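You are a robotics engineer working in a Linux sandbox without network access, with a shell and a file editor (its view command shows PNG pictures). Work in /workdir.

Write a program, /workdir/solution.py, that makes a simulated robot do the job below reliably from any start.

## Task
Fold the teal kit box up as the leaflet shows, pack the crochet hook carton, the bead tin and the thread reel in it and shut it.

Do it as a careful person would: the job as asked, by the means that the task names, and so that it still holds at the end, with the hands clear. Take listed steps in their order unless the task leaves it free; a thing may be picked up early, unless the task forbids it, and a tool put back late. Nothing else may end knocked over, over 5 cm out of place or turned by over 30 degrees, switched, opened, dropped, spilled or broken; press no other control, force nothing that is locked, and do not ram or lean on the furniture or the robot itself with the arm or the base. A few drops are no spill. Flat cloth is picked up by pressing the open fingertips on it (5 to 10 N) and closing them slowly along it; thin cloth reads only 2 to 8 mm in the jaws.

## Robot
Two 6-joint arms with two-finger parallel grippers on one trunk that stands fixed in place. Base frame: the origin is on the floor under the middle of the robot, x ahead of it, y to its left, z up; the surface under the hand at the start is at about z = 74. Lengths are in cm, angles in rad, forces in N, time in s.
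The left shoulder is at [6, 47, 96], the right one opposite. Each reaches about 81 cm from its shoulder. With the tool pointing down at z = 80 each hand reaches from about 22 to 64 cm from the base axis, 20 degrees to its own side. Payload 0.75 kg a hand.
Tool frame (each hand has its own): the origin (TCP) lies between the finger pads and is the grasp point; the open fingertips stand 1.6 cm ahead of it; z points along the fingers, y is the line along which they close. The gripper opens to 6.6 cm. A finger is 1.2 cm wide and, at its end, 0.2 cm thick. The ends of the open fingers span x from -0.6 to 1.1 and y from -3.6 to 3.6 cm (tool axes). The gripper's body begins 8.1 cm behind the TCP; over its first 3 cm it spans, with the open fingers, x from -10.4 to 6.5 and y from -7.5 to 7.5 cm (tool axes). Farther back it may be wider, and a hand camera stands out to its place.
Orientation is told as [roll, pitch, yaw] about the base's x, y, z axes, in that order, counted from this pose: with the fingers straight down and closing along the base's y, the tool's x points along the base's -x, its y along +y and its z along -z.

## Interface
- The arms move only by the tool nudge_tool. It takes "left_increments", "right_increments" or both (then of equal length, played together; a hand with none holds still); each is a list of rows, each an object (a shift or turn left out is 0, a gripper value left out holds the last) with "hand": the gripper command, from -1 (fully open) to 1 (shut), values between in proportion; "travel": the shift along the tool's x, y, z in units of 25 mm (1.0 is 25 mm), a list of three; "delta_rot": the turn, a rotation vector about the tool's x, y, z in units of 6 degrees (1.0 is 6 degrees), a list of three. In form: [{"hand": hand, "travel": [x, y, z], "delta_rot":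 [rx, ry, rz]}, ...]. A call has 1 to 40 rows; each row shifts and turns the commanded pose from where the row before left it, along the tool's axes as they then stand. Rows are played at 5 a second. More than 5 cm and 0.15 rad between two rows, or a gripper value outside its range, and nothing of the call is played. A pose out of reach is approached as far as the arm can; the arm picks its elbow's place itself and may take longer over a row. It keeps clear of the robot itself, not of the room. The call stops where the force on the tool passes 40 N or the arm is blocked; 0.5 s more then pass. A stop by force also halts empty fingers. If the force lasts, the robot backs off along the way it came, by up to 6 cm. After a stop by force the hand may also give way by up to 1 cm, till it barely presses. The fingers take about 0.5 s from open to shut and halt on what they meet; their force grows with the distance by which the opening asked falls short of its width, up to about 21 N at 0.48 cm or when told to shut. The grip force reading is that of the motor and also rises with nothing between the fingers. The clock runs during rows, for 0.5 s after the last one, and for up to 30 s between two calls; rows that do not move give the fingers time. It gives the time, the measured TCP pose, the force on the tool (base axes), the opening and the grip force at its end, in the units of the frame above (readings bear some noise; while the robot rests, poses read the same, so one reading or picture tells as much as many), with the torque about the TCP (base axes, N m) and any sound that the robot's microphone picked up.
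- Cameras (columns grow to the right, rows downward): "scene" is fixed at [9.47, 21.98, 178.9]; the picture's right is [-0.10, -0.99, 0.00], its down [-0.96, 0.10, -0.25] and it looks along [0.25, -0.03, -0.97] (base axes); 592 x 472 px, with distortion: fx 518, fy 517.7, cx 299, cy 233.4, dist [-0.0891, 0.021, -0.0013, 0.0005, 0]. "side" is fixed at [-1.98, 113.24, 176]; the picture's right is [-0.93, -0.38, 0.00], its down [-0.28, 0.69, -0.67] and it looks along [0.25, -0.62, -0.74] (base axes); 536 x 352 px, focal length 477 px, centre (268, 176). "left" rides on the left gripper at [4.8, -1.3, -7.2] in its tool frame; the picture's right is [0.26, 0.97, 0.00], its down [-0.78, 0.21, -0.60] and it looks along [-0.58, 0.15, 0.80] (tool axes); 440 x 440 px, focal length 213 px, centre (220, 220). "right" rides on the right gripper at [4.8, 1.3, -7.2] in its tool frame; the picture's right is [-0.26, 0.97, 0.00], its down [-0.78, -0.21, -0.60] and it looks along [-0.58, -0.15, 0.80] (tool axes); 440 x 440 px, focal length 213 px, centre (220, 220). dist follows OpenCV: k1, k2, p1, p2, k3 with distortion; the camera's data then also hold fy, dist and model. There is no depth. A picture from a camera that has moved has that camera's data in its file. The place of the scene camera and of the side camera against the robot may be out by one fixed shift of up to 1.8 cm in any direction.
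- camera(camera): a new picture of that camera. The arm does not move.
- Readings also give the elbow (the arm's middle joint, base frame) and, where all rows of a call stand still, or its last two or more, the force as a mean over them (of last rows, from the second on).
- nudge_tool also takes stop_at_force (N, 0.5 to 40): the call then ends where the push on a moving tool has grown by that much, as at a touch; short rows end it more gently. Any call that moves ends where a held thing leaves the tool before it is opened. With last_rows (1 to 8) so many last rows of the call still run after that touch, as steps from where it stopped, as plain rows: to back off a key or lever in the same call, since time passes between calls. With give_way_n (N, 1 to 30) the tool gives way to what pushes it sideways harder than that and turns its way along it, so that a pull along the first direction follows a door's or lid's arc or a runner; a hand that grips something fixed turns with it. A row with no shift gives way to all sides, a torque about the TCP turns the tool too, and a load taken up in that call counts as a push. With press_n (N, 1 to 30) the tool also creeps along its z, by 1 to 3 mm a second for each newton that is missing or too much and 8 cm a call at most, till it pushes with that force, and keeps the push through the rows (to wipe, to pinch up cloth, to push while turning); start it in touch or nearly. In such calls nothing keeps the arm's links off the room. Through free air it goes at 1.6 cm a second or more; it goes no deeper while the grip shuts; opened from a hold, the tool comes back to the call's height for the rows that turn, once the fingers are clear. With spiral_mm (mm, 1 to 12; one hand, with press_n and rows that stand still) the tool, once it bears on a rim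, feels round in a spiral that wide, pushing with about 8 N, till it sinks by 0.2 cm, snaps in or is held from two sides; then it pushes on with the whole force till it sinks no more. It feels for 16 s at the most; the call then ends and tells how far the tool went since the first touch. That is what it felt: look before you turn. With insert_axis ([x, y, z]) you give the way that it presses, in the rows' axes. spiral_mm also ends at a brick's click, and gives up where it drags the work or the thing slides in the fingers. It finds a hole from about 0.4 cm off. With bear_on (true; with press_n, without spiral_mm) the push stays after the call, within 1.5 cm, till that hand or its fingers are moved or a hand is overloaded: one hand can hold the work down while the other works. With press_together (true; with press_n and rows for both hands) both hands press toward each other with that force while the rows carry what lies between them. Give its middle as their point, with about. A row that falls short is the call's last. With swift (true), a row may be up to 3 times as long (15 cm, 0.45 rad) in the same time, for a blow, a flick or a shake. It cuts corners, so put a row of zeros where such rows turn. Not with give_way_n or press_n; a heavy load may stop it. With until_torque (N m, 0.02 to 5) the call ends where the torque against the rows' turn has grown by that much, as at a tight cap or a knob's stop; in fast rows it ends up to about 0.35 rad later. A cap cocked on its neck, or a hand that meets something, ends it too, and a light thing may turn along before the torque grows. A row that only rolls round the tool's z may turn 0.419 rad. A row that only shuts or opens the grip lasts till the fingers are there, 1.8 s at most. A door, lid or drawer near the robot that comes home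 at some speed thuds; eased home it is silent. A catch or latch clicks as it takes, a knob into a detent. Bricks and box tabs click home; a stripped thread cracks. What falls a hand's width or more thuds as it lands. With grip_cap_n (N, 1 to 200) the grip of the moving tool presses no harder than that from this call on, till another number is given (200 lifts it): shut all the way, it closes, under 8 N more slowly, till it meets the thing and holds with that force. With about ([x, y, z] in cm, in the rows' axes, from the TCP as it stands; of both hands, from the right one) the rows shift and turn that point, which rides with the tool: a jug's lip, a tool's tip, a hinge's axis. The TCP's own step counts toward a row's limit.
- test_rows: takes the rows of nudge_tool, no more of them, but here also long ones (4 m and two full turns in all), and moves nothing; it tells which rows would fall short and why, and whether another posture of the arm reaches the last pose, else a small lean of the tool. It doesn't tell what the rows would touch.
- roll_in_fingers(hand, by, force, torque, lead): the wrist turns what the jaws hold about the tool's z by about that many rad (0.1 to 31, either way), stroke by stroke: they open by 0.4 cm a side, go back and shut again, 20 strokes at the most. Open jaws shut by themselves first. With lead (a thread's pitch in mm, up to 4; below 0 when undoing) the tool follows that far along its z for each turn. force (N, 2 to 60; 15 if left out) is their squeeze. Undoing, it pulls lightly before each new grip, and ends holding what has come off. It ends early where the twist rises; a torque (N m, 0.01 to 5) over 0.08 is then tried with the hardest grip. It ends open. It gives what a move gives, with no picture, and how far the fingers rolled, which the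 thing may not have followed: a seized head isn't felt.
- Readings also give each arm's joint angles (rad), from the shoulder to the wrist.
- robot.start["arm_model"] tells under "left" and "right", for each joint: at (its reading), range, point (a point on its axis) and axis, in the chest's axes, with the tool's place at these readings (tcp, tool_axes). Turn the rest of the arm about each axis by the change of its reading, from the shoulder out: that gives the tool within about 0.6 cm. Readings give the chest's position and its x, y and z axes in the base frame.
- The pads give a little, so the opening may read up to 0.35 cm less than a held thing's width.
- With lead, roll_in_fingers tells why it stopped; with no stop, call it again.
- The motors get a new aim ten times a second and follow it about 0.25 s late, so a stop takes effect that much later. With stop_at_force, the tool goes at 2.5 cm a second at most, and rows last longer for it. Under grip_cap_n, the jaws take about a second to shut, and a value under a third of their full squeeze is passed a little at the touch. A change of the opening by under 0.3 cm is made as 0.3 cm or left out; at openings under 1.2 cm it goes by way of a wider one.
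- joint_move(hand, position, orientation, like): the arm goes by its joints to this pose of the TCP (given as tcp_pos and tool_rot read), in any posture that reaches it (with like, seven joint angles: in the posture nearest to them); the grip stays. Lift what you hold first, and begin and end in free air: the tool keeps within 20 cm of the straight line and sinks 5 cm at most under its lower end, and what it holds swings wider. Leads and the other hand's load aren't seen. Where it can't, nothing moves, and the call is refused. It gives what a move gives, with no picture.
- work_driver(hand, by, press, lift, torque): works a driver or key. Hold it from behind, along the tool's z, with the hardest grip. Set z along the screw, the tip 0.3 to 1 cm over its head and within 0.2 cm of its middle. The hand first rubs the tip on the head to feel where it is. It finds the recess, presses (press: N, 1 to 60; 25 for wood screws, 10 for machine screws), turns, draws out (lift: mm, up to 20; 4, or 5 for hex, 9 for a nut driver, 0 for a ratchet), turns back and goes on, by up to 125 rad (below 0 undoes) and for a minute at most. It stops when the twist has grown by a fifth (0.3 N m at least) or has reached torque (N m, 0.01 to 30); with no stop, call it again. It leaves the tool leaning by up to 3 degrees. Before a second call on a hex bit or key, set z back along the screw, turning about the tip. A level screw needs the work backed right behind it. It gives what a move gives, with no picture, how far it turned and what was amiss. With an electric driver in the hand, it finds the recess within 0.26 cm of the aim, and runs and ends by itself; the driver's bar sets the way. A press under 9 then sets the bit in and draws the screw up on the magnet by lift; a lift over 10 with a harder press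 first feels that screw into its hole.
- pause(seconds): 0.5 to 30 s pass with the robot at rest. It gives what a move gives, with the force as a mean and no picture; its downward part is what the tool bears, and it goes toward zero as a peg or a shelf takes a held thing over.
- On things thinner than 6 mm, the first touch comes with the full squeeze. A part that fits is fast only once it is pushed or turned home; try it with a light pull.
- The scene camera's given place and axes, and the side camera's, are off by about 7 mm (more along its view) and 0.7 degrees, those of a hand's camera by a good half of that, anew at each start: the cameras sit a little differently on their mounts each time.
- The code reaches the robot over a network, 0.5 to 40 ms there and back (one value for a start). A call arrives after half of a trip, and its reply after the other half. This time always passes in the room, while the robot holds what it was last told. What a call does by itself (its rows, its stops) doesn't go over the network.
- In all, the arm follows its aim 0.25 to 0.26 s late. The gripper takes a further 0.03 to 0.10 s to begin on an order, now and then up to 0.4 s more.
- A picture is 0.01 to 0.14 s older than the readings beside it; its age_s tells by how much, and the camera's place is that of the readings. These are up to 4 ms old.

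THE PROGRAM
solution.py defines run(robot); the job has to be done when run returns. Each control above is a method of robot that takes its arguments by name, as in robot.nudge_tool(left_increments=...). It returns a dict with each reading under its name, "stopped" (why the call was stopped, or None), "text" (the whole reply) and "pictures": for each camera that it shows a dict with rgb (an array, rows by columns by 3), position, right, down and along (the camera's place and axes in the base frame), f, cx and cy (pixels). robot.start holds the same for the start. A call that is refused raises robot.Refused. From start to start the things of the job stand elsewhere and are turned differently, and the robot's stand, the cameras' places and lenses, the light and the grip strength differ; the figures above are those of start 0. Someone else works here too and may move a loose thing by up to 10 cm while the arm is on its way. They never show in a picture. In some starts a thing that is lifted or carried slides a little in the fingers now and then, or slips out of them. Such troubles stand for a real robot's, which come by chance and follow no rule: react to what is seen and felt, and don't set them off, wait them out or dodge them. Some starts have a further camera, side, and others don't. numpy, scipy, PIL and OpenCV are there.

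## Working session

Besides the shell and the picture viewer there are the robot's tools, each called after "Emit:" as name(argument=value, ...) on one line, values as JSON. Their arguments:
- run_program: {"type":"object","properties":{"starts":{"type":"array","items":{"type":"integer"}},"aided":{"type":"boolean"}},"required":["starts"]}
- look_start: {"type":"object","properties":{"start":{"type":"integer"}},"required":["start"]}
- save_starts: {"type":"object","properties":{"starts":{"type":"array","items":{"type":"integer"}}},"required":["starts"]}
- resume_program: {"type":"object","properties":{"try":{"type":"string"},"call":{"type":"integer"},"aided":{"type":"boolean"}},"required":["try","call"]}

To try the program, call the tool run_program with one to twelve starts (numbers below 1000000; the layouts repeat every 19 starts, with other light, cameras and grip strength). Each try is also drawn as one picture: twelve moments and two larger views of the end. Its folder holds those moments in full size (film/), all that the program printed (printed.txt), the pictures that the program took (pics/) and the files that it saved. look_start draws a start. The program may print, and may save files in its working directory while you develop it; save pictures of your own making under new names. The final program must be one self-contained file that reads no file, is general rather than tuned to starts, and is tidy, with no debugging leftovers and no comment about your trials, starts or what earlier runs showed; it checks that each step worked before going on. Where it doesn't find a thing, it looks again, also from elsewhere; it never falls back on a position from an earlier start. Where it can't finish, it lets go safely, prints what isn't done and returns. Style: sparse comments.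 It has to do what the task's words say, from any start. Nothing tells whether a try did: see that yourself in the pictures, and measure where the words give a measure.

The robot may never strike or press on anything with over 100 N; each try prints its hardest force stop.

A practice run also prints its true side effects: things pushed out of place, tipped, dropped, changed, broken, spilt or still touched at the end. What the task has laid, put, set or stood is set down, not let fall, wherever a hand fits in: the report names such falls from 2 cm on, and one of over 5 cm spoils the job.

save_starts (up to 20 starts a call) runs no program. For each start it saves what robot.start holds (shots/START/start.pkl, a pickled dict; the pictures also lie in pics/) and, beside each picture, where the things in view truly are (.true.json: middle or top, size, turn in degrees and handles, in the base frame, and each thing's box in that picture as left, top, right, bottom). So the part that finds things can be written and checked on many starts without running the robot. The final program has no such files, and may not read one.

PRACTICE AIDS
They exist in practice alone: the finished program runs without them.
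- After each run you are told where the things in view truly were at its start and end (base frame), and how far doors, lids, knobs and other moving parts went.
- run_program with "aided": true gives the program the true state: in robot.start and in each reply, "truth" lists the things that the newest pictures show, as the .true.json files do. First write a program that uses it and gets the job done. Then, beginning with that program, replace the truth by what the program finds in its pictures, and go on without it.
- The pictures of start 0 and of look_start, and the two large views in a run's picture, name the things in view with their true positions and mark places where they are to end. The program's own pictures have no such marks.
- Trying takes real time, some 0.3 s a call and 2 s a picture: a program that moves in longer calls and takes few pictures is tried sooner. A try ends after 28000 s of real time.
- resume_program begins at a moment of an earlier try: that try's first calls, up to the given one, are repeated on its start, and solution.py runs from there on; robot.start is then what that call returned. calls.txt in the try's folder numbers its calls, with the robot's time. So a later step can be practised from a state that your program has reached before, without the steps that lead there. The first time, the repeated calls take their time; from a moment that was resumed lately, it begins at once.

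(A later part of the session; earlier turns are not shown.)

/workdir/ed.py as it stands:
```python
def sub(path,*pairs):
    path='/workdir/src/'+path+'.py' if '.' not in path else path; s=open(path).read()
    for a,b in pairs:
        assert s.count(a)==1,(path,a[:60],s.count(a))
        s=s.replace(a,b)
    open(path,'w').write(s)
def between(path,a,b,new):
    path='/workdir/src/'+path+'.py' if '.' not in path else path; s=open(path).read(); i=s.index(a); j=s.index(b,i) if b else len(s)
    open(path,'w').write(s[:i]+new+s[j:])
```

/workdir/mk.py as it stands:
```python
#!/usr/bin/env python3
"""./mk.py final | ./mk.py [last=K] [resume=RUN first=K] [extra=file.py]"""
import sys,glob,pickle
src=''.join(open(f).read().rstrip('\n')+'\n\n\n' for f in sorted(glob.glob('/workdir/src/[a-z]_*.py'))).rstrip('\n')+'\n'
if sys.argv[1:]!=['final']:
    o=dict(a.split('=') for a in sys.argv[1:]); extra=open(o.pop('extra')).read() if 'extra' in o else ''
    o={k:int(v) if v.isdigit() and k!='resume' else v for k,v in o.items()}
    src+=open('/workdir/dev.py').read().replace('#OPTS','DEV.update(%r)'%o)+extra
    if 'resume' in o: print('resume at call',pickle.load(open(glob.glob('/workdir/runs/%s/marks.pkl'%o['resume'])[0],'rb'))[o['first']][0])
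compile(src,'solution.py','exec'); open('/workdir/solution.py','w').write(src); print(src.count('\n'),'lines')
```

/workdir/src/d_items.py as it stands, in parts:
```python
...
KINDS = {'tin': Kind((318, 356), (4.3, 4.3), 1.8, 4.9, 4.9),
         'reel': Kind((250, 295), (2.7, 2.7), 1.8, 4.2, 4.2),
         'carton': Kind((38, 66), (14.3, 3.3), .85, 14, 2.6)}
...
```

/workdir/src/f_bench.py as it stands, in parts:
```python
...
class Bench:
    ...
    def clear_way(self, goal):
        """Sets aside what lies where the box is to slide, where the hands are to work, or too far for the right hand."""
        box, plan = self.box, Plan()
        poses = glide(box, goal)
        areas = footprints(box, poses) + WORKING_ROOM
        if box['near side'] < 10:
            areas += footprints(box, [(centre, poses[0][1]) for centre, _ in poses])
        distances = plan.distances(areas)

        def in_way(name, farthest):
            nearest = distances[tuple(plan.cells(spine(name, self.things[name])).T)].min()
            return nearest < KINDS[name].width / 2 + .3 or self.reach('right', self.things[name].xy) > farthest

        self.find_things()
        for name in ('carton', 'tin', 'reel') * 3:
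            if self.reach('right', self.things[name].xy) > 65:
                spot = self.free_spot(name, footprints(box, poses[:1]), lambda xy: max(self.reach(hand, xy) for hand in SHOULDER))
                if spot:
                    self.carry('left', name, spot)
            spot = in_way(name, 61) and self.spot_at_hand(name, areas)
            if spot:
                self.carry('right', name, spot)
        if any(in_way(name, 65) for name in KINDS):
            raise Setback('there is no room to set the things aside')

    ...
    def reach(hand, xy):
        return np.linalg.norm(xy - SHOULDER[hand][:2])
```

```bash
cd /workdir && python3 - <<'E'
from ed import sub
sub('src/f_bench.py',("if self.reach('right', self.things[name].xy) > 65:\n                spot","if self.reach('right', self.things[name].xy) > 66.5:\n                spot"),("if any(in_way(name, 65) for name in KINDS)","if any(in_way(name, 66.5) for name in KINDS)"))
E
./mk.py net=1 && timeout 500 python3 mock.py 2 9 16 0 2>&1 | cut -c1-200 | tail -30; rm -f log.pkl marks.pkl trace.txt looks.pkl; nproc
```

```text
1814 lines
== start 2
rc(49 -27)>(51 -22)s0.1t0 rt(43 -17)>(36 -26)s0.1t0 rr(60 -14)>(58 -24)s-0.1t20 0@0 1@36 2@64 3@140 4@151 5@154 6@185 7@208 8@224 9@293 10@327 11@344 12@388 calls 412 4s


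== start 9
rc(39 -11)>(51 -19)s0.1t0 rt(39 -2)>(36 -26)s0.1t0 lr(54 -0)>(33 -1)s-0.2t40 rr(33 -1)>(58 -24)s0.0t10 0@0 1@36 2@75 3@159 4@170 5@173 6@204 7@227 8@243 9@312 10@346 11@363 12@407 calls 431 4s


== start 16
rc(39 -12)>(51 -19)s0.1t0 rt(31 -2)>(33 -26)s0.1t0 rr(54 -3)>(58 -24)s-0.2t30 0@0 1@36 2@64 3@148 4@159 5@162 6@193 7@216 8@232 9@301 10@335 11@352 12@396 calls 420 4s


== start 0
rc(38 -12)>(51 -19)s0.0t0 rt(30 -0)>(33 -26)s0.1t0 lr(53 10)>(33 -1)s0.0t10 rr(33 -1)>(58 -24)s0.0t10 0@0 1@34 2@73 3@151 4@162 5@165 6@196 7@219 8@235 9@304 10@338 11@355 12@399 calls 423 5s


2
```

Emit:
run_program(starts=[0,1,2,3,4,5,6,9,11,14], aided=true)

```text
start 0: the program ran to its end; ended at 1282 s after 646 calls; force stops 2, the hardest at 40 N; side effects: none; picture: runs/052_start0/film.png
truly, at the start (base frame, cm): teal kit box middle [35.4, 33.7, 74.1], turned 17.0 degrees; crochet hook carton middle [38.2, -11.5, 74.8], turned -20.0 degrees; teal kit box inside top [35.3, 33.8, 74.2], turned 17.0 degrees; bead tin middle [29.8, -0.2, 74.9], turned -77.0 degrees; thread reel middle [52.9, 10.4, 74.9], turned -125.0 degrees; teal kit box front wall middle [38.7, 23.0, 74.1], turned to -0.0 degrees (shut 90.0, open 0.0); teal kit box wall top middle [39.6, 20.2, 74.1], turned to -0.0 degrees (shut 90.0, open 0.0); teal kit box inner wall middle [40.4, 17.5, 74.1], turned to -0.0 degrees (shut 90.0, open 0.0); teal kit box right front ear middle [49.4, 26.4, 74.1], turned to -0.0 degrees (shut 90.0, open 0.0); teal kit box right side middle [46.2, 37.1, 74.1], turned to -0.0 degrees (shut 90.0, open 0.0); teal kit box left front ear middle [27.9, 19.7, 74.1], turned to -0.0 degrees (shut 90.0, open 0.0); teal kit box left side middle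 [24.6, 30.3, 74.1], turned to -0.0 degrees (shut 90.0, open 0.0); teal kit box back wall middle [32.0, 44.4, 74.1], turned to -0.0 degrees (shut 90.0, open 0.0); teal kit box right back ear middle [42.8, 47.7, 74.1], turned to 0.0 degrees (shut 90.0, open 0.0); teal kit box left back ear middle [21.3, 40.9, 74.1], turned to 0.0 degrees (shut 90.0, open 0.0); kit box leaflet middle [64.5, 41.1, 87.3], turned -90.0 degrees
truly, at the end (base frame, cm): teal kit box middle [39.0, -11.0, 74.1], turned -9.0 degrees; crochet hook carton middle [39.3, -7.8, 75.0], turned -12.0 degrees; teal kit box inside top [39.0, -10.9, 74.2], turned -9.0 degrees; bead tin middle [34.9, -12.9, 75.1], turned -130.0 degrees; thread reel middle [42.4, -14.4, 75.1], turned 131.0 degrees; small bead cup middle [44.0, -58.5, 75.3], turned -90.0 degrees; teal kit box wall top middle [37.6, -19.1, 79.5], turned to 94.5 degrees (shut 90.0, open 0.0); cone seat middle [40.0, -68.0, 75.1], turned -90.0 degrees; teal kit box left front ear middle [32.0, -18.2, 76.8], turned to 89.6 degrees (shut 90.0, open 0.0); teal kit box front wall middle [37.6, -19.4, 76.8], turned to 89.5 degrees (shut 90.0, open 0.0); teal kit box inner wall middle [37.7, -18.9, 76.8], turned to 84.7 degrees (shut 90.0, open 0.0); lime thread cone middle [49.0, -67.0, 79.9], turned -90.0 degrees; teal kit box right front ear middle [43.2, -20.0, 76.8], turned to 89.6 degrees (shut 90.0, open 0.0); kit box leaflet middle [65.5, 41.4, 87.3], turned -89.0 degrees; teal kit box lid flap middle [42.0, 7.5, 91.8], turned to 83.0 degrees (shut 90.0, open 0.0); cone seat middle [40.0, -77.0, 75.1], turned -90.0 degrees
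truly, parts that move: teal kit box front wall turns from 90 (shut) to 0 (open) degrees: -0 at the start, -0.2 to 90.6 on the way, 89.5 at the end; teal kit box wall top turns from 90 (shut) to 0 (open) degrees: -0 at the start, -0.1 to 96.2 on the way, 94.5 at the end; teal kit box inner wall turns from 90 (shut) to 0 (open) degrees: -0 at the start, -0.1 to 139.1 on the way, 84.7 at the end; teal kit box right front ear turns from 90 (shut) to 0 (open) degrees: -0 at the start, -29 to 158.4 on the way, 89.6 at the end; teal kit box right side turns from 90 (shut) to 0 (open) degrees: -0 at the start, -0 to 154.5 on the way, 89.6 at the end; teal kit box left front ear turns from 90 (shut) to 0 (open) degrees: -0 at the start, -42.2 to 158.1 on the way, 89.6 at the end; teal kit box left side turns from 90 (shut) to 0 (open) degrees: -0 at the start, -0 to 153.7 on the way, 89.6 at the end; teal kit box back wall turns from 90 (shut) to 0 (open) degrees: -0 at the start, -14.1 to 90.6 on the way, 20.7 at the end
Stopped, as the box does not look as it should. Not done: shut the lid.
0@0 1@35 2@74 3@207 4@236 5@239 6@270 7@295 8@311 9@438 10@473 11@499 12@543 calls 646 2224s
410 net fw; 462 net fl
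fw=90 t=94 iw=85 bw=21 l=43 fl=83 ns=90 nw=86 nfe=90 nbe=91 fs=90 fw=87 ffe=90 fbe=90 box [39.0, -11.0, 74.1] -9.0 t0

start 1: the program ran to its end; ended at 786 s after 427 calls; force stops 4, the hardest at 40 N; side effects: none; picture: runs/052_start1/film.png
truly, at the start (base frame, cm): teal kit box middle [35.8, 16.9, 74.1], turned 11.0 degrees; crochet hook carton middle [33.2, -21.2, 74.8], turned -4.0 degrees; teal kit box inside top [35.8, 17.0, 74.2], turned 11.0 degrees; bead tin middle [35.0, -11.1, 74.9], turned -81.0 degrees; thread reel middle [45.2, -8.0, 74.9], turned -93.0 degrees; teal kit box left side middle [24.7, 14.8, 74.1], turned to -0.0 degrees (shut 90.0, open 0.0); teal kit box front wall middle [37.9, 5.9, 74.1], turned to -0.0 degrees (shut 90.0, open 0.0); teal kit box inner wall middle [39.0, 0.2, 74.1], turned to -0.0 degrees (shut 90.0, open 0.0); teal kit box left front ear middle [26.8, 3.8, 74.1], turned to -0.0 degrees (shut 90.0, open 0.0); teal kit box wall top middle [38.4, 3.0, 74.1], turned to -0.0 degrees (shut 90.0, open 0.0); teal kit box back wall middle [33.7, 27.9, 74.1], turned to -0.0 degrees (shut 90.0, open 0.0); teal kit box left back ear middle [22.7, 25.7, 74.1], turned to 0.0 degrees (shut 90.0, open 0.0); teal kit box right side middle [46.9, 19.0, 74.1], turned to -0.0 degrees (shut 90.0, open 0.0); teal kit box right front ear middle [49.0, 8.0, 74.1], turned to -0.0 degrees (shut 90.0, open 0.0); teal kit box right back ear middle [44.8, 29.9, 74.1], turned to 0.0 degrees (shut 90.0, open 0.0); teal kit box lid middle [31.7, 38.5, 74.1], turned to 0.0 degrees (shut 90.0, open 0.0)
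truly, at the end (base frame, cm): teal kit box middle [38.6, -1.8, 74.1], turned 0.0 degrees; crochet hook carton middle [52.0, -22.4, 74.8], turned 90.0 degrees; teal kit box inside top [38.6, -1.7, 74.2], turned 0.0 degrees; bead tin middle [34.8, -26.3, 74.9], turned -95.0 degrees; thread reel middle [57.8, -24.4, 74.9], turned -116.0 degrees; teal kit box lid flap middle [38.4, 30.6, 74.1], turned to 0.2 degrees (shut 90.0, open 0.0); teal kit box left lid wing middle [28.1, 20.5, 74.1], turned to 0.4 degrees (shut 90.0, open 0.0); teal kit box lid middle [38.5, 20.2, 74.1], turned to 0.1 degrees (shut 90.0, open 0.0); small bead cup middle [44.0, -68.5, 75.3], turned -90.0 degrees; teal kit box inner wall middle [38.7, -14.5, 78.5], turned to 69.9 degrees (shut 90.0, open 0.0); teal kit box wall top middle [38.7, -15.6, 75.9], turned to 28.8 degrees (shut 90.0, open 0.0); teal kit box right lid wing middle [48.9, 20.6, 74.1], turned to 0.2 degrees (shut 90.0, open 0.0); teal kit box front wall middle [38.7, -12.8, 74.9], turned to 18.1 degrees (shut 90.0, open 0.0); teal kit box left front ear middle [32.9, -10.2, 76.8], turned to 87.4 degrees (shut 90.0, open 0.0); teal kit box left back ear middle [28.6, 9.0, 76.8], turned to -25.5 degrees (shut 90.0, open 0.0); cone seat middle [40.0, -78.0, 75.1], turned -90.0 degrees
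truly, parts that move: teal kit box left side turns from 90 (shut) to 0 (open) degrees: -0 at the start, -0 to 156.9 on the way, 88.8 at the end; teal kit box front wall turns from 90 (shut) to 0 (open) degrees: -0 at the start, -0.8 to 90.5 on the way, 18.1 at the end; teal kit box inner wall turns from 90 (shut) to 0 (open) degrees: -0 at the start, -0.4 to 138.9 on the way, 69.9 at the end; teal kit box left front ear turns from 90 (shut) to 0 (open) degrees: -0 at the start, -56.8 to 160.8 on the way, 87.4 at the end; teal kit box wall top turns from 90 (shut) to 0 (open) degrees: -0 at the start, -0.1 to 58 on the way, 28.8 at the end; teal kit box back wall turns from 90 (shut) to 0 (open) degrees: -0 at the start, -8.7 to 0.7 on the way, -0.5 at the end; teal kit box left back ear turns from 90 (shut) to 0 (open) degrees: 0 at the start, -56.8 to 0.2 on the way, -25.5 at the end; teal kit box right side turns from 90 (shut) to 0 (open) degrees: -0 at the start, -0 to 158.1 on the way, 80.4 at the end
Stopped, as the inner wall has not locked. Not done: lock the front wall, fold the back ears, fold the wings, fold the flap, raise the back wall, pack the things, shut the lid.
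0@0 1@37 2@65 3@222 4@289 5@301 6@341 calls 427 1460s
364 net p,fw,t; 391 net fw,t; 424 net fw,t,iw,fs
fw=18 t=29 iw=70 ns=89 nfe=87 nbe=-26 fs=80 ffe=88 fbe=-26 box [38.6, -1.8, 74.1] 0.0 t0

start 2: the program ran to its end; ended at 1035 s after 608 calls; force stops 3, the hardest at 40 N; side effects: none; picture: runs/052_start2/film.png
truly, at the start (base frame, cm): teal kit box middle [46.5, 6.9, 74.1], turned -5.0 degrees; crochet hook carton middle [48.7, -27.4, 74.8], turned 29.0 degrees; teal kit box inside top [46.5, 7.0, 74.2], turned -5.0 degrees; bead tin middle [43.2, -17.1, 74.9], turned -57.0 degrees; thread reel middle [59.7, -13.8, 74.9], turned -64.0 degrees; teal kit box left side middle [35.2, 7.9, 74.1], turned to -0.0 degrees (shut 90.0, open 0.0); teal kit box left front ear middle [34.3, -3.2, 74.1], turned to -0.0 degrees (shut 90.0, open 0.0); teal kit box left back ear middle [36.2, 18.9, 74.1], turned to 0.0 degrees (shut 90.0, open 0.0); teal kit box front wall middle [45.6, -4.2, 74.1], turned to -0.0 degrees (shut 90.0, open 0.0); teal kit box inner wall middle [45.1, -10.0, 74.1], turned to -0.0 degrees (shut 90.0, open 0.0); teal kit box back wall middle [47.5, 18.0, 74.1], turned to -0.0 degrees (shut 90.0, open 0.0); teal kit box wall top middle [45.3, -7.2, 74.1], turned to -0.0 degrees (shut 90.0, open 0.0); teal kit box right side middle [57.8, 5.9, 74.1], turned to -0.0 degrees (shut 90.0, open 0.0); teal kit box left lid wing middle [38.1, 30.0, 74.1], turned to 0.0 degrees (shut 90.0, open 0.0); teal kit box right front ear middle [56.8, -5.2, 74.1], turned to -0.0 degrees (shut 90.0, open 0.0); teal kit box lid middle [48.4, 28.8, 74.1], turned to 0.0 degrees (shut 90.0, open 0.0)
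truly, at the end (base frame, cm): teal kit box middle [40.5, -0.4, 74.1], turned 0.0 degrees; crochet hook carton middle [40.3, 2.7, 75.0], turned 1.0 degrees; teal kit box inside top [40.5, -0.3, 74.2], turned 0.0 degrees; bead tin middle [36.9, -2.7, 75.1], turned -47.0 degrees; thread reel middle [44.2, -2.8, 75.1], turned -86.0 degrees; teal kit box wall top middle [40.4, -8.7, 79.5], turned to 94.8 degrees (shut 90.0, open 0.0); teal kit box left front ear middle [34.7, -8.6, 76.8], turned to 89.6 degrees (shut 90.0, open 0.0); teal kit box front wall middle [40.4, -8.9, 76.8], turned to 89.5 degrees (shut 90.0, open 0.0); teal kit box left back ear middle [34.8, 7.8, 76.8], turned to 89.5 degrees (shut 90.0, open 0.0); teal kit box inner wall middle [40.4, -8.4, 76.8], turned to 84.4 degrees (shut 90.0, open 0.0); teal kit box lid flap middle [40.4, -8.1, 76.8], turned to 86.5 degrees (shut 90.0, open 0.0); teal kit box back wall middle [40.6, 8.1, 76.8], turned to 87.8 degrees (shut 90.0, open 0.0); teal kit box right front ear middle [46.1, -8.7, 76.8], turned to 89.6 degrees (shut 90.0, open 0.0)
truly, parts that move: teal kit box left side turns from 90 (shut) to 0 (open) degrees: -0 at the start, -0 to 157.2 on the way, 89.7 at the end; teal kit box left front ear turns from 90 (shut) to 0 (open) degrees: -0 at the start, -38.9 to 161.7 on the way, 89.6 at the end; teal kit box left back ear turns from 90 (shut) to 0 (open) degrees: 0 at the start, -39.3 to 90.8 on the way, 89.5 at the end; teal kit box front wall turns from 90 (shut) to 0 (open) degrees: -0 at the start, -0.7 to 90.6 on the way, 89.5 at the end; teal kit box inner wall turns from 90 (shut) to 0 (open) degrees: -0 at the start, -0.1 to 139.4 on the way, 84.4 at the end; teal kit box back wall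 turns from 90 (shut) to 0 (open) degrees: -0 at the start, -15.8 to 90.5 on the way, 87.8 at the end; teal kit box wall top turns from 90 (shut) to 0 (open) degrees: -0 at the start, -0.1 to 96.3 on the way, 94.8 at the end; teal kit box right side turns from 90 (shut) to 0 (open) degrees: -0 at the start, -0 to 152.6 on the way, 89.7 at the end
0@0 1@34 2@62 3@211 4@245 5@248 6@279 7@302 8@318 9@426 10@455 11@480 12@524 calls 608 1778s
443 net fl; 580 net fl
fw=90 t=95 iw=84 bw=88 l=93 fl=86 ns=90 nw=89 nfe=90 nbe=90 fs=90 fw=88 ffe=90 fbe=90 box [40.5, -0.4, 74.1] 0.0 t0

start 3: the program ran to its end; ended at 1030 s after 622 calls; force stops 3, the hardest at 41 N; side effects: none; picture: runs/052_start3/film.png
truly, at the start (base frame, cm): teal kit box middle [38.4, 22.2, 74.1], turned 19.0 degrees; crochet hook carton middle [36.2, -20.3, 74.8], turned -15.0 degrees; teal kit box inside top [38.4, 22.3, 74.2], turned 19.0 degrees; bead tin middle [29.8, -10.9, 74.9], turned -96.0 degrees; thread reel middle [38.3, -8.7, 74.9], turned -57.0 degrees; teal kit box left front ear middle [31.5, 7.9, 74.1], turned to -0.0 degrees (shut 90.0, open 0.0); teal kit box left side middle [27.7, 18.4, 74.1], turned to -0.0 degrees (shut 90.0, open 0.0); teal kit box inner wall middle [44.1, 6.1, 74.1], turned to -0.0 degrees (shut 90.0, open 0.0); teal kit box front wall middle [42.1, 11.6, 74.1], turned to -0.0 degrees (shut 90.0, open 0.0); teal kit box wall top middle [43.1, 8.9, 74.1], turned to -0.0 degrees (shut 90.0, open 0.0); teal kit box left back ear middle [24.1, 28.9, 74.1], turned to 0.0 degrees (shut 90.0, open 0.0); teal kit box back wall middle [34.7, 32.7, 74.1], turned to -0.0 degrees (shut 90.0, open 0.0); teal kit box right front ear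 middle [52.7, 15.4, 74.1], turned to -0.0 degrees (shut 90.0, open 0.0); teal kit box right side middle [49.1, 25.9, 74.1], turned to -0.0 degrees (shut 90.0, open 0.0); teal kit box left lid wing middle [21.2, 39.8, 74.1], turned to 0.0 degrees (shut 90.0, open 0.0)
truly, at the end (base frame, cm): teal kit box middle [38.9, -0.9, 74.1], turned 0.0 degrees; crochet hook carton middle [38.7, 2.0, 75.0], turned -180.0 degrees; teal kit box inside top [38.9, -0.8, 74.2], turned 0.0 degrees; bead tin middle [35.1, -3.5, 75.1], turned -142.0 degrees; thread reel middle [42.3, -3.2, 75.1], turned -103.0 degrees; small bead cup middle [44.0, -68.5, 75.3], turned -90.0 degrees; teal kit box wall top middle [38.9, -9.1, 79.5], turned to 95.2 degrees (shut 90.0, open 0.0); teal kit box left front ear middle [33.2, -9.2, 76.8], turned to 89.6 degrees (shut 90.0, open 0.0); cone seat middle [40.0, -78.0, 75.1], turned -90.0 degrees; lime thread cone middle [49.0, -77.0, 79.9], turned -90.0 degrees; teal kit box front wall middle [38.9, -9.4, 76.8], turned to 89.5 degrees (shut 90.0, open 0.0); teal kit box inner wall middle [38.9, -8.8, 76.8], turned to 84.0 degrees (shut 90.0, open 0.0); teal kit box left back ear middle [33.1, 7.3, 76.8], turned to 89.5 degrees (shut 90.0, open 0.0); teal kit box lid flap middle [38.9, -8.5, 76.6], turned to 85.6 degrees (shut 90.0, open 0.0); teal kit box back wall middle [38.8, 7.7, 76.8], turned to 87.9 degrees (shut 90.0, open 0.0); teal kit box right front ear middle [44.6, -9.1, 76.8], turned to 89.6 degrees (shut 90.0, open 0.0)
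truly, parts that move: teal kit box left front ear turns from 90 (shut) to 0 (open) degrees: -0 at the start, -41.9 to 161.5 on the way, 89.6 at the end; teal kit box left side turns from 90 (shut) to 0 (open) degrees: -0 at the start, -0 to 153.8 on the way, 89.8 at the end; teal kit box inner wall turns from 90 (shut) to 0 (open) degrees: -0 at the start, -0.3 to 130.4 on the way, 84 at the end; teal kit box front wall turns from 90 (shut) to 0 (open) degrees: -0 at the start, -0.2 to 90.6 on the way, 89.5 at the end; teal kit box wall top turns from 90 (shut) to 0 (open) degrees: -0 at the start, -0.5 to 96.2 on the way, 95.2 at the end; teal kit box left back ear turns from 90 (shut) to 0 (open) degrees: 0 at the start, -41.9 to 91.9 on the way, 89.5 at the end; teal kit box back wall turns from 90 (shut) to 0 (open) degrees: -0 at the start, -13.8 to 90.5 on the way, 87.9 at the end; teal kit box right front ear turns from 90 (shut) to 0 (open) degrees: -0 at the start, -33.3 to 157.9 on the way, 89.6 at the end
0@0 1@35 2@63 3@205 4@260 5@263 6@294 7@318 8@334 9@504 10@528 11@554 12@598 calls 622 1810s
455 net fw; 517 net fl; 612 net fl
fw=90 t=95 iw=84 bw=88 l=94 fl=86 ns=90 nw=89 nfe=90 nbe=90 fs=90 fw=90 ffe=90 fbe=90 box [38.9, -0.9, 74.1] 0.0 t0

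start 4: the program ran to its end; ended at 816 s after 456 calls; force stops 5, the hardest at 46 N; side effects: none; picture: runs/052_start4/film.png
truly, at the start (base frame, cm): teal kit box middle [43.5, 23.8, 74.1], turned -20.0 degrees; crochet hook carton middle [39.6, -14.7, 74.8], turned 4.0 degrees; teal kit box inside top [43.6, 23.9, 74.2], turned -20.0 degrees; bead tin middle [33.0, -0.7, 74.9], turned -108.0 degrees; thread reel middle [46.8, -2.3, 74.9], turned -85.0 degrees; teal kit box back wall middle [47.3, 34.3, 74.1], turned to -0.0 degrees (shut 90.0, open 0.0); teal kit box left back ear middle [36.7, 38.1, 74.1], turned to 0.0 degrees (shut 90.0, open 0.0); teal kit box lid middle [51.0, 44.5, 74.1], turned to 0.0 degrees (shut 90.0, open 0.0); teal kit box right back ear middle [57.9, 30.4, 74.1], turned to 0.0 degrees (shut 90.0, open 0.0); teal kit box left side middle [32.9, 27.7, 74.1], turned to -0.0 degrees (shut 90.0, open 0.0); teal kit box left lid wing middle [41.4, 48.4, 74.1], turned to 0.0 degrees (shut 90.0, open 0.0); teal kit box right side middle [54.2, 20.0, 74.1], turned to -0.0 degrees (shut 90.0, open 0.0); teal kit box right lid wing middle [60.9, 41.3, 74.1], turned to 0.0 degrees (shut 90.0, open 0.0); teal kit box front wall middle [39.7, 13.3, 74.1], turned to -0.0 degrees (shut 90.0, open 0.0); teal kit box lid flap middle [54.5, 54.2, 74.1], turned to 0.0 degrees (shut 90.0, open 0.0); teal kit box left front ear middle [29.1, 17.2, 74.1], turned to -0.0 degrees (shut 90.0, open 0.0)
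truly, at the end (base frame, cm): teal kit box middle [33.9, 4.0, 74.1], turned -4.0 degrees; crochet hook carton middle [50.9, -19.1, 74.8], turned 90.0 degrees; teal kit box inside top [33.9, 4.1, 74.2], turned -4.0 degrees; bead tin middle [32.9, -25.8, 74.9], turned -131.0 degrees; thread reel middle [58.0, -23.8, 74.9], turned -111.0 degrees; teal kit box lid flap middle [36.3, 36.3, 74.1], turned to 0.1 degrees (shut 90.0, open 0.0); teal kit box left lid wing middle [25.2, 27.1, 74.1], turned to 1.2 degrees (shut 90.0, open 0.0); teal kit box lid middle [35.5, 25.9, 74.1], turned to -0.0 degrees (shut 90.0, open 0.0); teal kit box right lid wing middle [45.9, 25.5, 74.1], turned to 0.4 degrees (shut 90.0, open 0.0); small bead cup middle [49.0, -63.5, 75.3], turned -90.0 degrees; teal kit box left back ear middle [25.5, 15.7, 76.8], turned to -10.3 degrees (shut 90.0, open 0.0); teal kit box back wall middle [34.7, 15.2, 74.1], turned to 0.0 degrees (shut 90.0, open 0.0); teal kit box right back ear middle [43.9, 14.4, 76.7], turned to -9.1 degrees (shut 90.0, open 0.0); cone seat middle [45.0, -73.0, 75.1], turned -90.0 degrees; teal kit box wall top middle [33.0, -7.9, 78.5], turned to 35.4 degrees (shut 90.0, open 0.0); lime thread cone middle [54.0, -72.0, 79.9], turned -90.0 degrees
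truly, parts that move: teal kit box back wall turns from 90 (shut) to 0 (open) degrees: -0 at the start, -14 to 6.1 on the way, 0 at the end; teal kit box left back ear turns from 90 (shut) to 0 (open) degrees: 0 at the start, -35 to 0.2 on the way, -10.3 at the end; teal kit box lid turns from 90 (shut) to 0 (open) degrees: 0 at the start, -0.3 to 11.7 on the way, -0 at the end; teal kit box right back ear turns from 90 (shut) to 0 (open) degrees: 0 at the start, -27 to 0.3 on the way, -9.1 at the end; teal kit box left side turns from 90 (shut) to 0 (open) degrees: -0 at the start, -0 to 152 on the way, 88.8 at the end; teal kit box left lid wing turns from 90 (shut) to 0 (open) degrees: 0 at the start, 0 to 4.5 on the way, 1.2 at the end; teal kit box right side turns from 90 (shut) to 0 (open) degrees: -0 at the start, -0 to 149.6 on the way, 86.3 at the end; teal kit box right lid wing turns from 90 (shut) to 0 (open) degrees: 0 at the start, 0 to 0.4 on the way, 0.4 at the end
Stopped, as the inner wall has not locked. Not done: lock the front wall, fold the back ears, fold the wings, fold the flap, raise the back wall, pack the things, shut the lid.
0@0 1@37 2@65 3@235 4@320 5@323 6@354 calls 456 1499s
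379 net p,fw,t; 416 net p,fw,t
fw=50 t=35 iw=77 ns=89 nw=1 nfe=87 nbe=-10 fs=86 ffe=87 fbe=-9 box [33.9, 4.0, 74.1] -4.0 t0

start 5: the program ran to its end; ended at 111 s after 54 calls; force stops 0; side effects: none; picture: runs/052_start5/film.png
truly, at the start (base frame, cm): teal kit box middle [46.8, 6.6, 74.1], turned -1.0 degrees; crochet hook carton middle [41.3, -33.9, 74.8], turned -35.0 degrees; teal kit box inside top [46.8, 6.7, 74.2], turned -1.0 degrees; bead tin middle [33.6, -22.1, 74.9], turned -60.0 degrees; thread reel middle [55.9, -17.4, 74.9], turned -78.0 degrees; teal kit box left side middle [35.5, 6.8, 74.1], turned to -0.0 degrees (shut 90.0, open 0.0); teal kit box left front ear middle [35.3, -4.3, 74.1], turned to -0.0 degrees (shut 90.0, open 0.0); teal kit box left back ear middle [35.7, 17.9, 74.1], turned to 0.0 degrees (shut 90.0, open 0.0); teal kit box front wall middle [46.6, -4.6, 74.1], turned to -0.0 degrees (shut 90.0, open 0.0); teal kit box inner wall middle [46.4, -10.4, 74.1], turned to -0.0 degrees (shut 90.0, open 0.0); teal kit box wall top middle [46.5, -7.5, 74.1], turned to -0.0 degrees (shut 90.0, open 0.0); teal kit box back wall middle [47.0, 17.8, 74.1], turned to -0.0 degrees (shut 90.0, open 0.0); teal kit box left lid wing middle [36.8, 29.1, 74.1], turned to 0.0 degrees (shut 90.0, open 0.0); teal kit box right side middle [58.1, 6.4, 74.1], turned to -0.0 degrees (shut 90.0, open 0.0); teal kit box lid middle [47.2, 28.6, 74.1], turned to 0.0 degrees (shut 90.0, open 0.0); teal kit box right front ear middle [57.8, -4.8, 74.1], turned to -0.0 degrees (shut 90.0, open 0.0)
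truly, at the end (base frame, cm): teal kit box middle [46.8, 6.6, 74.1], turned -1.0 degrees; crochet hook carton middle [41.3, -33.9, 74.8], turned -35.0 degrees; teal kit box inside top [46.8, 6.7, 74.2], turned -1.0 degrees; bead tin middle [33.6, -24.7, 74.9], turned -60.0 degrees; thread reel middle [55.9, -17.4, 74.9], turned -78.0 degrees; teal kit box left lid wing middle [36.8, 29.1, 74.1], turned to 0.0 degrees (shut 90.0, open 0.0); teal kit box lid flap middle [47.4, 39.0, 74.1], turned to 0.0 degrees (shut 90.0, open 0.0); teal kit box lid middle [47.2, 28.6, 74.1], turned to 0.0 degrees (shut 90.0, open 0.0); teal kit box left back ear middle [35.7, 17.9, 74.1], turned to 0.0 degrees (shut 90.0, open 0.0); teal kit box back wall middle [47.0, 17.8, 74.1], turned to -0.0 degrees (shut 90.0, open 0.0); teal kit box right lid wing middle [57.6, 28.7, 74.1], turned to 0.0 degrees (shut 90.0, open 0.0); teal kit box inner wall middle [46.4, -10.4, 74.1], turned to -0.0 degrees (shut 90.0, open 0.0)
truly, parts that move: teal kit box left side turns from 90 (shut) to 0 (open) degrees: -0 at the start, -0 to -0 on the way, -0 at the end; teal kit box left front ear turns from 90 (shut) to 0 (open) degrees: -0 at the start, -0 to -0 on the way, -0 at the end; teal kit box left back ear turns from 90 (shut) to 0 (open) degrees: 0 at the start, 0 to 0 on the way, 0 at the end; teal kit box front wall turns from 90 (shut) to 0 (open) degrees: -0 at the start, -0 to -0 on the way, -0 at the end; teal kit box inner wall turns from 90 (shut) to 0 (open) degrees: -0 at the start, -0 to -0 on the way, -0 at the end; teal kit box wall top turns from 90 (shut) to 0 (open) degrees: -0 at the start, -0 to -0 on the way, -0 at the end; teal kit box back wall turns from 90 (shut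) to 0 (open) degrees: -0 at the start, -0 to -0 on the way, -0 at the end; teal kit box left lid wing turns from 90 (shut) to 0 (open) degrees: 0 at the start, 0 to 0 on the way, 0 at the end
Stopped, as there is no room to set the things aside. Not done: make room, fold the sides, crease the inner wall, make room in front, fold the front ears, lock the front wall, fold the back ears, fold the wings, fold the flap, raise the back wall, pack the things, shut the lid.
0@0 1@35 calls 54 150s

 box [46.8, 6.6, 74.1] -1.0 t0

start 6: the program ran to its end; ended at 1435 s after 860 calls; force stops 5, the hardest at 40 N; side effects: none; picture: runs/052_start6/film.png
truly, at the start (base frame, cm): teal kit box middle [38.8, 19.3, 74.1], turned -35.0 degrees; crochet hook carton middle [39.6, -18.6, 74.8], turned -3.0 degrees; teal kit box inside top [38.8, 19.4, 74.2], turned -35.0 degrees; bead tin middle [29.3, -2.3, 74.9], turned -103.0 degrees; thread reel middle [38.6, -4.8, 74.9], turned -60.0 degrees; teal kit box back wall middle [45.2, 28.4, 74.1], turned to -0.0 degrees (shut 90.0, open 0.0); teal kit box left side middle [29.5, 25.7, 74.1], turned to -0.0 degrees (shut 90.0, open 0.0); teal kit box left back ear middle [35.9, 34.8, 74.1], turned to 0.0 degrees (shut 90.0, open 0.0); teal kit box right side middle [48.1, 12.8, 74.1], turned to -0.0 degrees (shut 90.0, open 0.0); teal kit box front wall middle [32.4, 10.1, 74.1], turned to -0.0 degrees (shut 90.0, open 0.0); teal kit box right back ear middle [54.4, 21.9, 74.1], turned to 0.0 degrees (shut 90.0, open 0.0); teal kit box left front ear middle [23.2, 16.6, 74.1], turned to -0.0 degrees (shut 90.0, open 0.0); teal kit box lid middle [51.3, 37.3, 74.1], turned to 0.0 degrees (shut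 90.0, open 0.0); teal kit box left lid wing middle [43.0, 43.5, 74.1], turned to 0.0 degrees (shut 90.0, open 0.0); teal kit box wall top middle [30.7, 7.7, 74.1], turned to -0.0 degrees (shut 90.0, open 0.0); teal kit box inner wall middle [29.1, 5.3, 74.1], turned to -0.0 degrees (shut 90.0, open 0.0)
truly, at the end (base frame, cm): teal kit box middle [38.8, -11.5, 74.1], turned -11.0 degrees; crochet hook carton middle [39.7, -7.6, 75.0], turned 168.0 degrees; teal kit box inside top [38.8, -11.4, 74.2], turned -11.0 degrees; bead tin middle [35.2, -12.2, 75.1], turned -138.0 degrees; thread reel middle [42.3, -13.3, 75.1], turned -118.0 degrees; teal kit box wall top middle [37.2, -19.6, 79.5], turned to 95.0 degrees (shut 90.0, open 0.0); teal kit box front wall middle [37.1, -19.8, 76.8], turned to 89.5 degrees (shut 90.0, open 0.0); teal kit box left front ear middle [31.6, -18.5, 76.7], turned to 89.6 degrees (shut 90.0, open 0.0); teal kit box inner wall middle [37.2, -19.3, 76.8], turned to 84.2 degrees (shut 90.0, open 0.0); teal kit box right front ear middle [42.7, -20.7, 76.8], turned to 89.6 degrees (shut 90.0, open 0.0); teal kit box lid flap middle [43.1, 10.8, 90.7], turned to 79.2 degrees (shut 90.0, open 0.0); small bead cup middle [49.0, -68.5, 75.3], turned -90.0 degrees; teal kit box left lid wing middle [33.9, 7.1, 84.6], turned to 88.2 degrees (shut 90.0, open 0.0); teal kit box left side middle [30.3, -9.8, 76.8], turned to 90.5 degrees (shut 90.0, open 0.0); teal kit box lid middle [42.3, 6.7, 82.9], turned to 14.7 degrees (shut 90.0, open 0.0); teal kit box right side middle [47.2, -13.1, 76.8], turned to 89.8 degrees (shut 90.0, open 0.0)
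truly, parts that move: teal kit box back wall turns from 90 (shut) to 0 (open) degrees: -0 at the start, -12.4 to 90.7 on the way, 32.2 at the end; teal kit box left side turns from 90 (shut) to 0 (open) degrees: -0 at the start, -0 to 158.3 on the way, 90.5 at the end; teal kit box left back ear turns from 90 (shut) to 0 (open) degrees: 0 at the start, -60.9 to 100.5 on the way, 91.3 at the end; teal kit box right side turns from 90 (shut) to 0 (open) degrees: -0 at the start, -0 to 155.1 on the way, 89.8 at the end; teal kit box front wall turns from 90 (shut) to 0 (open) degrees: -0 at the start, -0.4 to 90.6 on the way, 89.5 at the end; teal kit box right back ear turns from 90 (shut) to 0 (open) degrees: 0 at the start, -37.7 to 94.9 on the way, 92.4 at the end; teal kit box left front ear turns from 90 (shut) to 0 (open) degrees: -0 at the start, -60.9 to 158.5 on the way, 89.6 at the end; teal kit box lid turns from 90 (shut) to 0 (open) degrees: 0 at the start, -0.3 to 36.3 on the way, 14.7 at the end
Stopped, as the box does not look as it should. Not done: shut the lid.
0@0 1@36 2@64 3@208 4@497 5@500 6@539 7@564 8@580 9@685 10@715 11@732 12@776 calls 860 2542s
161 net nbe; 649 net fw; 703 net fl; 791 net bw,l,fl,nw,fw; 800 net p,bw; 817 net p,bw,l,ns; 829 net p,ns,fs; 846 net p,bw,fs; 858 net p,bw
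fw=90 t=95 iw=84 bw=32 l=15 fl=79 ns=90 nw=88 nfe=90 nbe=91 fs=90 fw=80 ffe=90 fbe=92 box [38.8, -11.5, 74.1] -11.0 t0

start 9: the program ran to its end; ended at 1057 s after 621 calls; force stops 1, the hardest at 40 N; side effects: none; picture: runs/052_start9/film.png
truly, at the start (base frame, cm): teal kit box middle [43.1, 23.8, 74.1], turned 25.0 degrees; crochet hook carton middle [39.1, -11.4, 74.8], turned -7.0 degrees; teal kit box inside top [43.1, 23.9, 74.2], turned 25.0 degrees; bead tin middle [39.0, -1.9, 74.9], turned -103.0 degrees; thread reel middle [53.9, -0.1, 74.9], turned -122.0 degrees; teal kit box left front ear middle [37.6, 8.9, 74.1], turned to -0.0 degrees (shut 90.0, open 0.0); teal kit box left back ear middle [28.3, 29.1, 74.1], turned to 0.0 degrees (shut 90.0, open 0.0); teal kit box left side middle [32.9, 19.0, 74.1], turned to -0.0 degrees (shut 90.0, open 0.0); teal kit box back wall middle [38.5, 33.9, 74.1], turned to -0.0 degrees (shut 90.0, open 0.0); teal kit box inner wall middle [50.3, 8.3, 74.1], turned to -0.0 degrees (shut 90.0, open 0.0); teal kit box wall top middle [49.1, 11.0, 74.1], turned to -0.0 degrees (shut 90.0, open 0.0); teal kit box front wall middle [47.8, 13.6, 74.1], turned to -0.0 degrees (shut 90.0, open 0.0); teal kit box left lid wing middle [24.3, 39.7, 74.1], turned to 0.0 degrees (shut 90.0, open 0.0); teal kit box lid middle [33.9, 43.7, 74.1], turned to 0.0 degrees (shut 90.0, open 0.0); teal kit box right back ear middle [48.7, 38.6, 74.1], turned to 0.0 degrees (shut 90.0, open 0.0); teal kit box right side middle [53.4, 28.5, 74.1], turned to -0.0 degrees (shut 90.0, open 0.0)
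truly, at the end (base frame, cm): teal kit box middle [39.8, -0.7, 74.1], turned 1.0 degrees; crochet hook carton middle [39.9, 2.6, 75.0], turned 2.0 degrees; teal kit box inside top [39.8, -0.6, 74.2], turned 1.0 degrees; bead tin middle [36.3, -3.1, 75.1], turned -125.0 degrees; thread reel middle [43.8, -2.6, 75.1], turned 132.0 degrees; small bead cup middle [49.0, -63.5, 75.3], turned -90.0 degrees; cone seat middle [45.0, -73.0, 75.1], turned -90.0 degrees; teal kit box wall top middle [39.9, -8.9, 79.5], turned to 94.9 degrees (shut 90.0, open 0.0); teal kit box left front ear middle [34.2, -9.0, 76.8], turned to 89.6 degrees (shut 90.0, open 0.0); lime thread cone middle [54.0, -72.0, 79.9], turned -90.0 degrees; teal kit box front wall middle [39.9, -9.2, 76.8], turned to 89.5 degrees (shut 90.0, open 0.0); teal kit box inner wall middle [39.9, -8.6, 76.8], turned to 84.3 degrees (shut 90.0, open 0.0); teal kit box lid flap middle [39.9, -8.3, 76.6], turned to 85.8 degrees (shut 90.0, open 0.0); teal kit box left back ear middle [33.9, 7.5, 76.8], turned to 89.5 degrees (shut 90.0, open 0.0); teal kit box back wall middle [39.6, 7.9, 76.8], turned to 87.9 degrees (shut 90.0, open 0.0); teal kit box right front ear middle [45.6, -8.8, 76.8], turned to 89.6 degrees (shut 90.0, open 0.0)
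truly, parts that move: teal kit box left front ear turns from 90 (shut) to 0 (open) degrees: -0 at the start, -49.4 to 158.7 on the way, 89.6 at the end; teal kit box left back ear turns from 90 (shut) to 0 (open) degrees: 0 at the start, -49.3 to 91.1 on the way, 89.5 at the end; teal kit box left side turns from 90 (shut) to 0 (open) degrees: -0 at the start, -0 to 155.1 on the way, 89.7 at the end; teal kit box back wall turns from 90 (shut) to 0 (open) degrees: -0 at the start, -16.2 to 90.6 on the way, 87.9 at the end; teal kit box inner wall turns from 90 (shut) to 0 (open) degrees: -0 at the start, -0.2 to 138.7 on the way, 84.3 at the end; teal kit box wall top turns from 90 (shut) to 0 (open) degrees: -0 at the start, -0.1 to 96.4 on the way, 94.9 at the end; teal kit box front wall turns from 90 (shut) to 0 (open) degrees: -0 at the start, -0.8 to 90.6 on the way, 89.5 at the end; teal kit box left lid wing turns from 90 (shut) to 0 (open) degrees: 0 at the start, 0 to 159.3 on the way, 89.8 at the end
0@0 1@36 2@75 3@213 4@262 5@265 6@296 7@319 8@335 9@450 10@483 11@508 12@552 calls 621 1902s
184 net nbe; 422 net fw; 472 net fl; 608 net fl
fw=90 t=95 iw=84 bw=88 l=94 fl=86 ns=90 nw=90 nfe=90 nbe=90 fs=90 fw=89 ffe=90 fbe=90 box [39.8, -0.7, 74.1] 1.0 t0

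start 11: the program ran to its end; ended at 722 s after 391 calls; force stops 1, the hardest at 40 N; side effects: none; picture: runs/052_start11/film.png
truly, at the start (base frame, cm): teal kit box middle [47.6, 15.3, 74.1], turned 19.0 degrees; crochet hook carton middle [45.4, -16.0, 74.8], turned -11.0 degrees; teal kit box inside top [47.5, 15.4, 74.2], turned 19.0 degrees; bead tin middle [24.9, -7.3, 74.9], turned -88.0 degrees; thread reel middle [39.7, -7.4, 74.9], turned -57.0 degrees; teal kit box left side middle [36.9, 11.6, 74.1], turned to -0.0 degrees (shut 90.0, open 0.0); teal kit box left back ear middle [33.3, 22.1, 74.1], turned to 0.0 degrees (shut 90.0, open 0.0); teal kit box left front ear middle [40.6, 1.1, 74.1], turned to -0.0 degrees (shut 90.0, open 0.0); teal kit box left lid wing middle [30.4, 33.0, 74.1], turned to 0.0 degrees (shut 90.0, open 0.0); teal kit box back wall middle [43.9, 25.9, 74.1], turned to -0.0 degrees (shut 90.0, open 0.0); teal kit box front wall middle [51.2, 4.8, 74.1], turned to -0.0 degrees (shut 90.0, open 0.0); teal kit box inner wall middle [53.2, -0.7, 74.1], turned to -0.0 degrees (shut 90.0, open 0.0); teal kit box wall top middle [52.2, 2.0, 74.1], turned to -0.0 degrees (shut 90.0, open 0.0); teal kit box lid middle [40.4, 36.1, 74.1], turned to 0.0 degrees (shut 90.0, open 0.0)
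truly, at the end (base frame, cm): teal kit box middle [38.8, -2.5, 74.1], turned -3.0 degrees; crochet hook carton middle [50.9, -19.8, 74.8], turned 90.0 degrees; teal kit box inside top [38.8, -2.4, 74.2], turned -3.0 degrees; bead tin middle [33.2, -26.3, 74.9], turned -66.0 degrees; thread reel middle [58.0, -24.6, 74.9], turned -79.0 degrees; teal kit box lid flap middle [40.6, 29.8, 74.1], turned to 0.1 degrees (shut 90.0, open 0.0); teal kit box left lid wing middle [29.6, 20.4, 74.1], turned to 0.4 degrees (shut 90.0, open 0.0); small bead cup middle [44.0, -68.5, 75.3], turned -90.0 degrees; teal kit box lid middle [40.0, 19.5, 74.1], turned to 0.0 degrees (shut 90.0, open 0.0); teal kit box wall top middle [38.0, -16.2, 76.0], turned to 48.0 degrees (shut 90.0, open 0.0); teal kit box inner wall middle [38.1, -14.2, 77.9], turned to 74.5 degrees (shut 90.0, open 0.0); teal kit box front wall middle [38.1, -13.5, 74.9], turned to 17.6 degrees (shut 90.0, open 0.0); teal kit box left front ear middle [32.4, -10.5, 77.0], turned to 86.2 degrees (shut 90.0, open 0.0); teal kit box right lid wing middle [50.4, 19.2, 74.1], turned to 0.3 degrees (shut 90.0, open 0.0); teal kit box left back ear middle [28.9, 8.7, 76.6], turned to -33.9 degrees (shut 90.0, open 0.0); cone seat middle [40.0, -78.0, 75.1], turned -90.0 degrees
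truly, parts that move: teal kit box left side turns from 90 (shut) to 0 (open) degrees: -0 at the start, -0 to 161.4 on the way, 84.9 at the end; teal kit box left back ear turns from 90 (shut) to 0 (open) degrees: 0 at the start, -71.2 to 0.3 on the way, -33.9 at the end; teal kit box left front ear turns from 90 (shut) to 0 (open) degrees: -0 at the start, -71.1 to 157.4 on the way, 86.2 at the end; teal kit box left lid wing turns from 90 (shut) to 0 (open) degrees: 0 at the start, 0 to 0.4 on the way, 0.4 at the end; teal kit box back wall turns from 90 (shut) to 0 (open) degrees: -0 at the start, -9.2 to 0.4 on the way, -0 at the end; teal kit box front wall turns from 90 (shut) to 0 (open) degrees: -0 at the start, -0.3 to 90.5 on the way, 17.6 at the end; teal kit box inner wall turns from 90 (shut) to 0 (open) degrees: -0 at the start, -0.1 to 138.3 on the way, 74.5 at the end; teal kit box wall top turns from 90 (shut) to 0 (open) degrees: -0 at the start, -0.8 to 90 on the way, 48 at the end
Stopped, as the inner wall has not locked. Not done: lock the front wall, fold the back ears, fold the wings, fold the flap, raise the back wall, pack the things, shut the lid.
0@0 1@35 2@63 3@225 4@279 5@282 6@321 calls 391 1255s
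260 net nbe; 344 net fw,t,iw; 366 net fw,t,fs; 388 net p,fw,t,fs
fw=18 t=48 iw=74 ns=85 nfe=86 nbe=-34 fs=76 ffe=86 fbe=-13 box [38.8, -2.5, 74.1] -3.0 t0

start 14: the program ran to its end; ended at 1119 s after 688 calls; force stops 6, the hardest at 45 N; side effects: none; picture: runs/052_start14/film.png
truly, at the start (base frame, cm): teal kit box middle [34.4, 15.1, 74.1], turned 21.0 degrees; crochet hook carton middle [45.4, -18.5, 74.8], turned 8.0 degrees; teal kit box inside top [34.4, 15.2, 74.2], turned 21.0 degrees; bead tin middle [26.7, -6.0, 74.9], turned -105.0 degrees; thread reel middle [49.6, -8.3, 74.9], turned -97.0 degrees; teal kit box left side middle [23.9, 10.9, 74.1], turned to 0.0 degrees (shut 90.0, open 0.0); teal kit box front wall middle [38.5, 4.7, 74.1], turned to -0.0 degrees (shut 90.0, open 0.0); teal kit box back wall middle [30.3, 25.4, 74.1], turned to -0.0 degrees (shut 90.0, open 0.0); teal kit box right side middle [45.0, 19.2, 74.1], turned to -0.0 degrees (shut 90.0, open 0.0); teal kit box wall top middle [39.6, 1.9, 74.1], turned to -0.0 degrees (shut 90.0, open 0.0); teal kit box left front ear middle [28.0, 0.5, 74.1], turned to -0.0 degrees (shut 90.0, open 0.0); teal kit box left back ear middle [19.9, 21.3, 74.1], turned to 0.0 degrees (shut 90.0, open 0.0); teal kit box inner wall middle [40.7, -0.8, 74.1], turned to -0.0 degrees (shut 90.0, open 0.0); teal kit box right front ear middle [49.0, 8.8, 74.1], turned to -0.0 degrees (shut 90.0, open 0.0); teal kit box right back ear middle [40.9, 29.5, 74.1], turned to 0.0 degrees (shut 90.0, open 0.0); teal kit box lid middle [26.4, 35.5, 74.1], turned to -0.0 degrees (shut 90.0, open 0.0)
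truly, at the end (base frame, cm): teal kit box middle [38.5, -0.7, 74.1], turned 1.0 degrees; crochet hook carton middle [38.8, 2.2, 75.0], turned 2.0 degrees; teal kit box inside top [38.5, -0.5, 74.2], turned 1.0 degrees; bead tin middle [35.6, -3.0, 75.1], turned -81.0 degrees; thread reel middle [42.6, -2.7, 75.1], turned -145.0 degrees; small bead cup middle [44.0, -68.5, 75.3], turned -90.0 degrees; teal kit box wall top middle [38.6, -8.9, 79.5], turned to 95.0 degrees (shut 90.0, open 0.0); teal kit box left front ear middle [33.0, -9.0, 76.8], turned to 89.6 degrees (shut 90.0, open 0.0); teal kit box front wall middle [38.6, -9.2, 76.8], turned to 89.5 degrees (shut 90.0, open 0.0); teal kit box inner wall middle [38.6, -8.6, 76.8], turned to 84.2 degrees (shut 90.0, open 0.0); cone seat middle [40.0, -78.0, 75.1], turned -90.0 degrees; teal kit box lid flap middle [38.6, -8.3, 76.7], turned to 86.1 degrees (shut 90.0, open 0.0); teal kit box left back ear middle [32.7, 7.5, 76.8], turned to 89.5 degrees (shut 90.0, open 0.0); lime thread cone middle [49.0, -77.0, 79.9], turned -90.0 degrees; teal kit box back wall middle [38.4, 7.9, 76.8], turned to 87.9 degrees (shut 90.0, open 0.0); teal kit box right front ear middle [44.3, -8.8, 76.8], turned to 89.6 degrees (shut 90.0, open 0.0)
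truly, parts that move: teal kit box left side turns from 90 (shut) to 0 (open) degrees: 0 at the start, 0 to 158.7 on the way, 89.7 at the end; teal kit box front wall turns from 90 (shut) to 0 (open) degrees: -0 at the start, -0.3 to 90.6 on the way, 89.5 at the end; teal kit box back wall turns from 90 (shut) to 0 (open) degrees: -0 at the start, -7.7 to 90.5 on the way, 87.9 at the end; teal kit box right side turns from 90 (shut) to 0 (open) degrees: -0 at the start, -0 to 154.3 on the way, 89.7 at the end; teal kit box wall top turns from 90 (shut) to 0 (open) degrees: -0 at the start, -0.2 to 96.3 on the way, 95 at the end; teal kit box left front ear turns from 90 (shut) to 0 (open) degrees: -0 at the start, -62.3 to 159.3 on the way, 89.6 at the end; teal kit box left back ear turns from 90 (shut) to 0 (open) degrees: 0 at the start, -62.3 to 90 on the way, 89.5 at the end; teal kit box inner wall turns from 90 (shut) to 0 (open) degrees: -0 at the start, -0.2 to 127.7 on the way, 84.2 at the end
0@0 1@38 2@66 3@277 4@351 5@354 6@393 7@417 8@433 9@568 10@592 11@617 12@661 calls 688 1971s
532 net fw; 541 net fw; 581 net fl
fw=90 t=95 iw=84 bw=88 l=94 fl=86 ns=90 nw=89 nfe=90 nbe=90 fs=90 fw=88 ffe=90 fbe=90 box [38.5, -0.7, 74.1] 1.0 t0
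```

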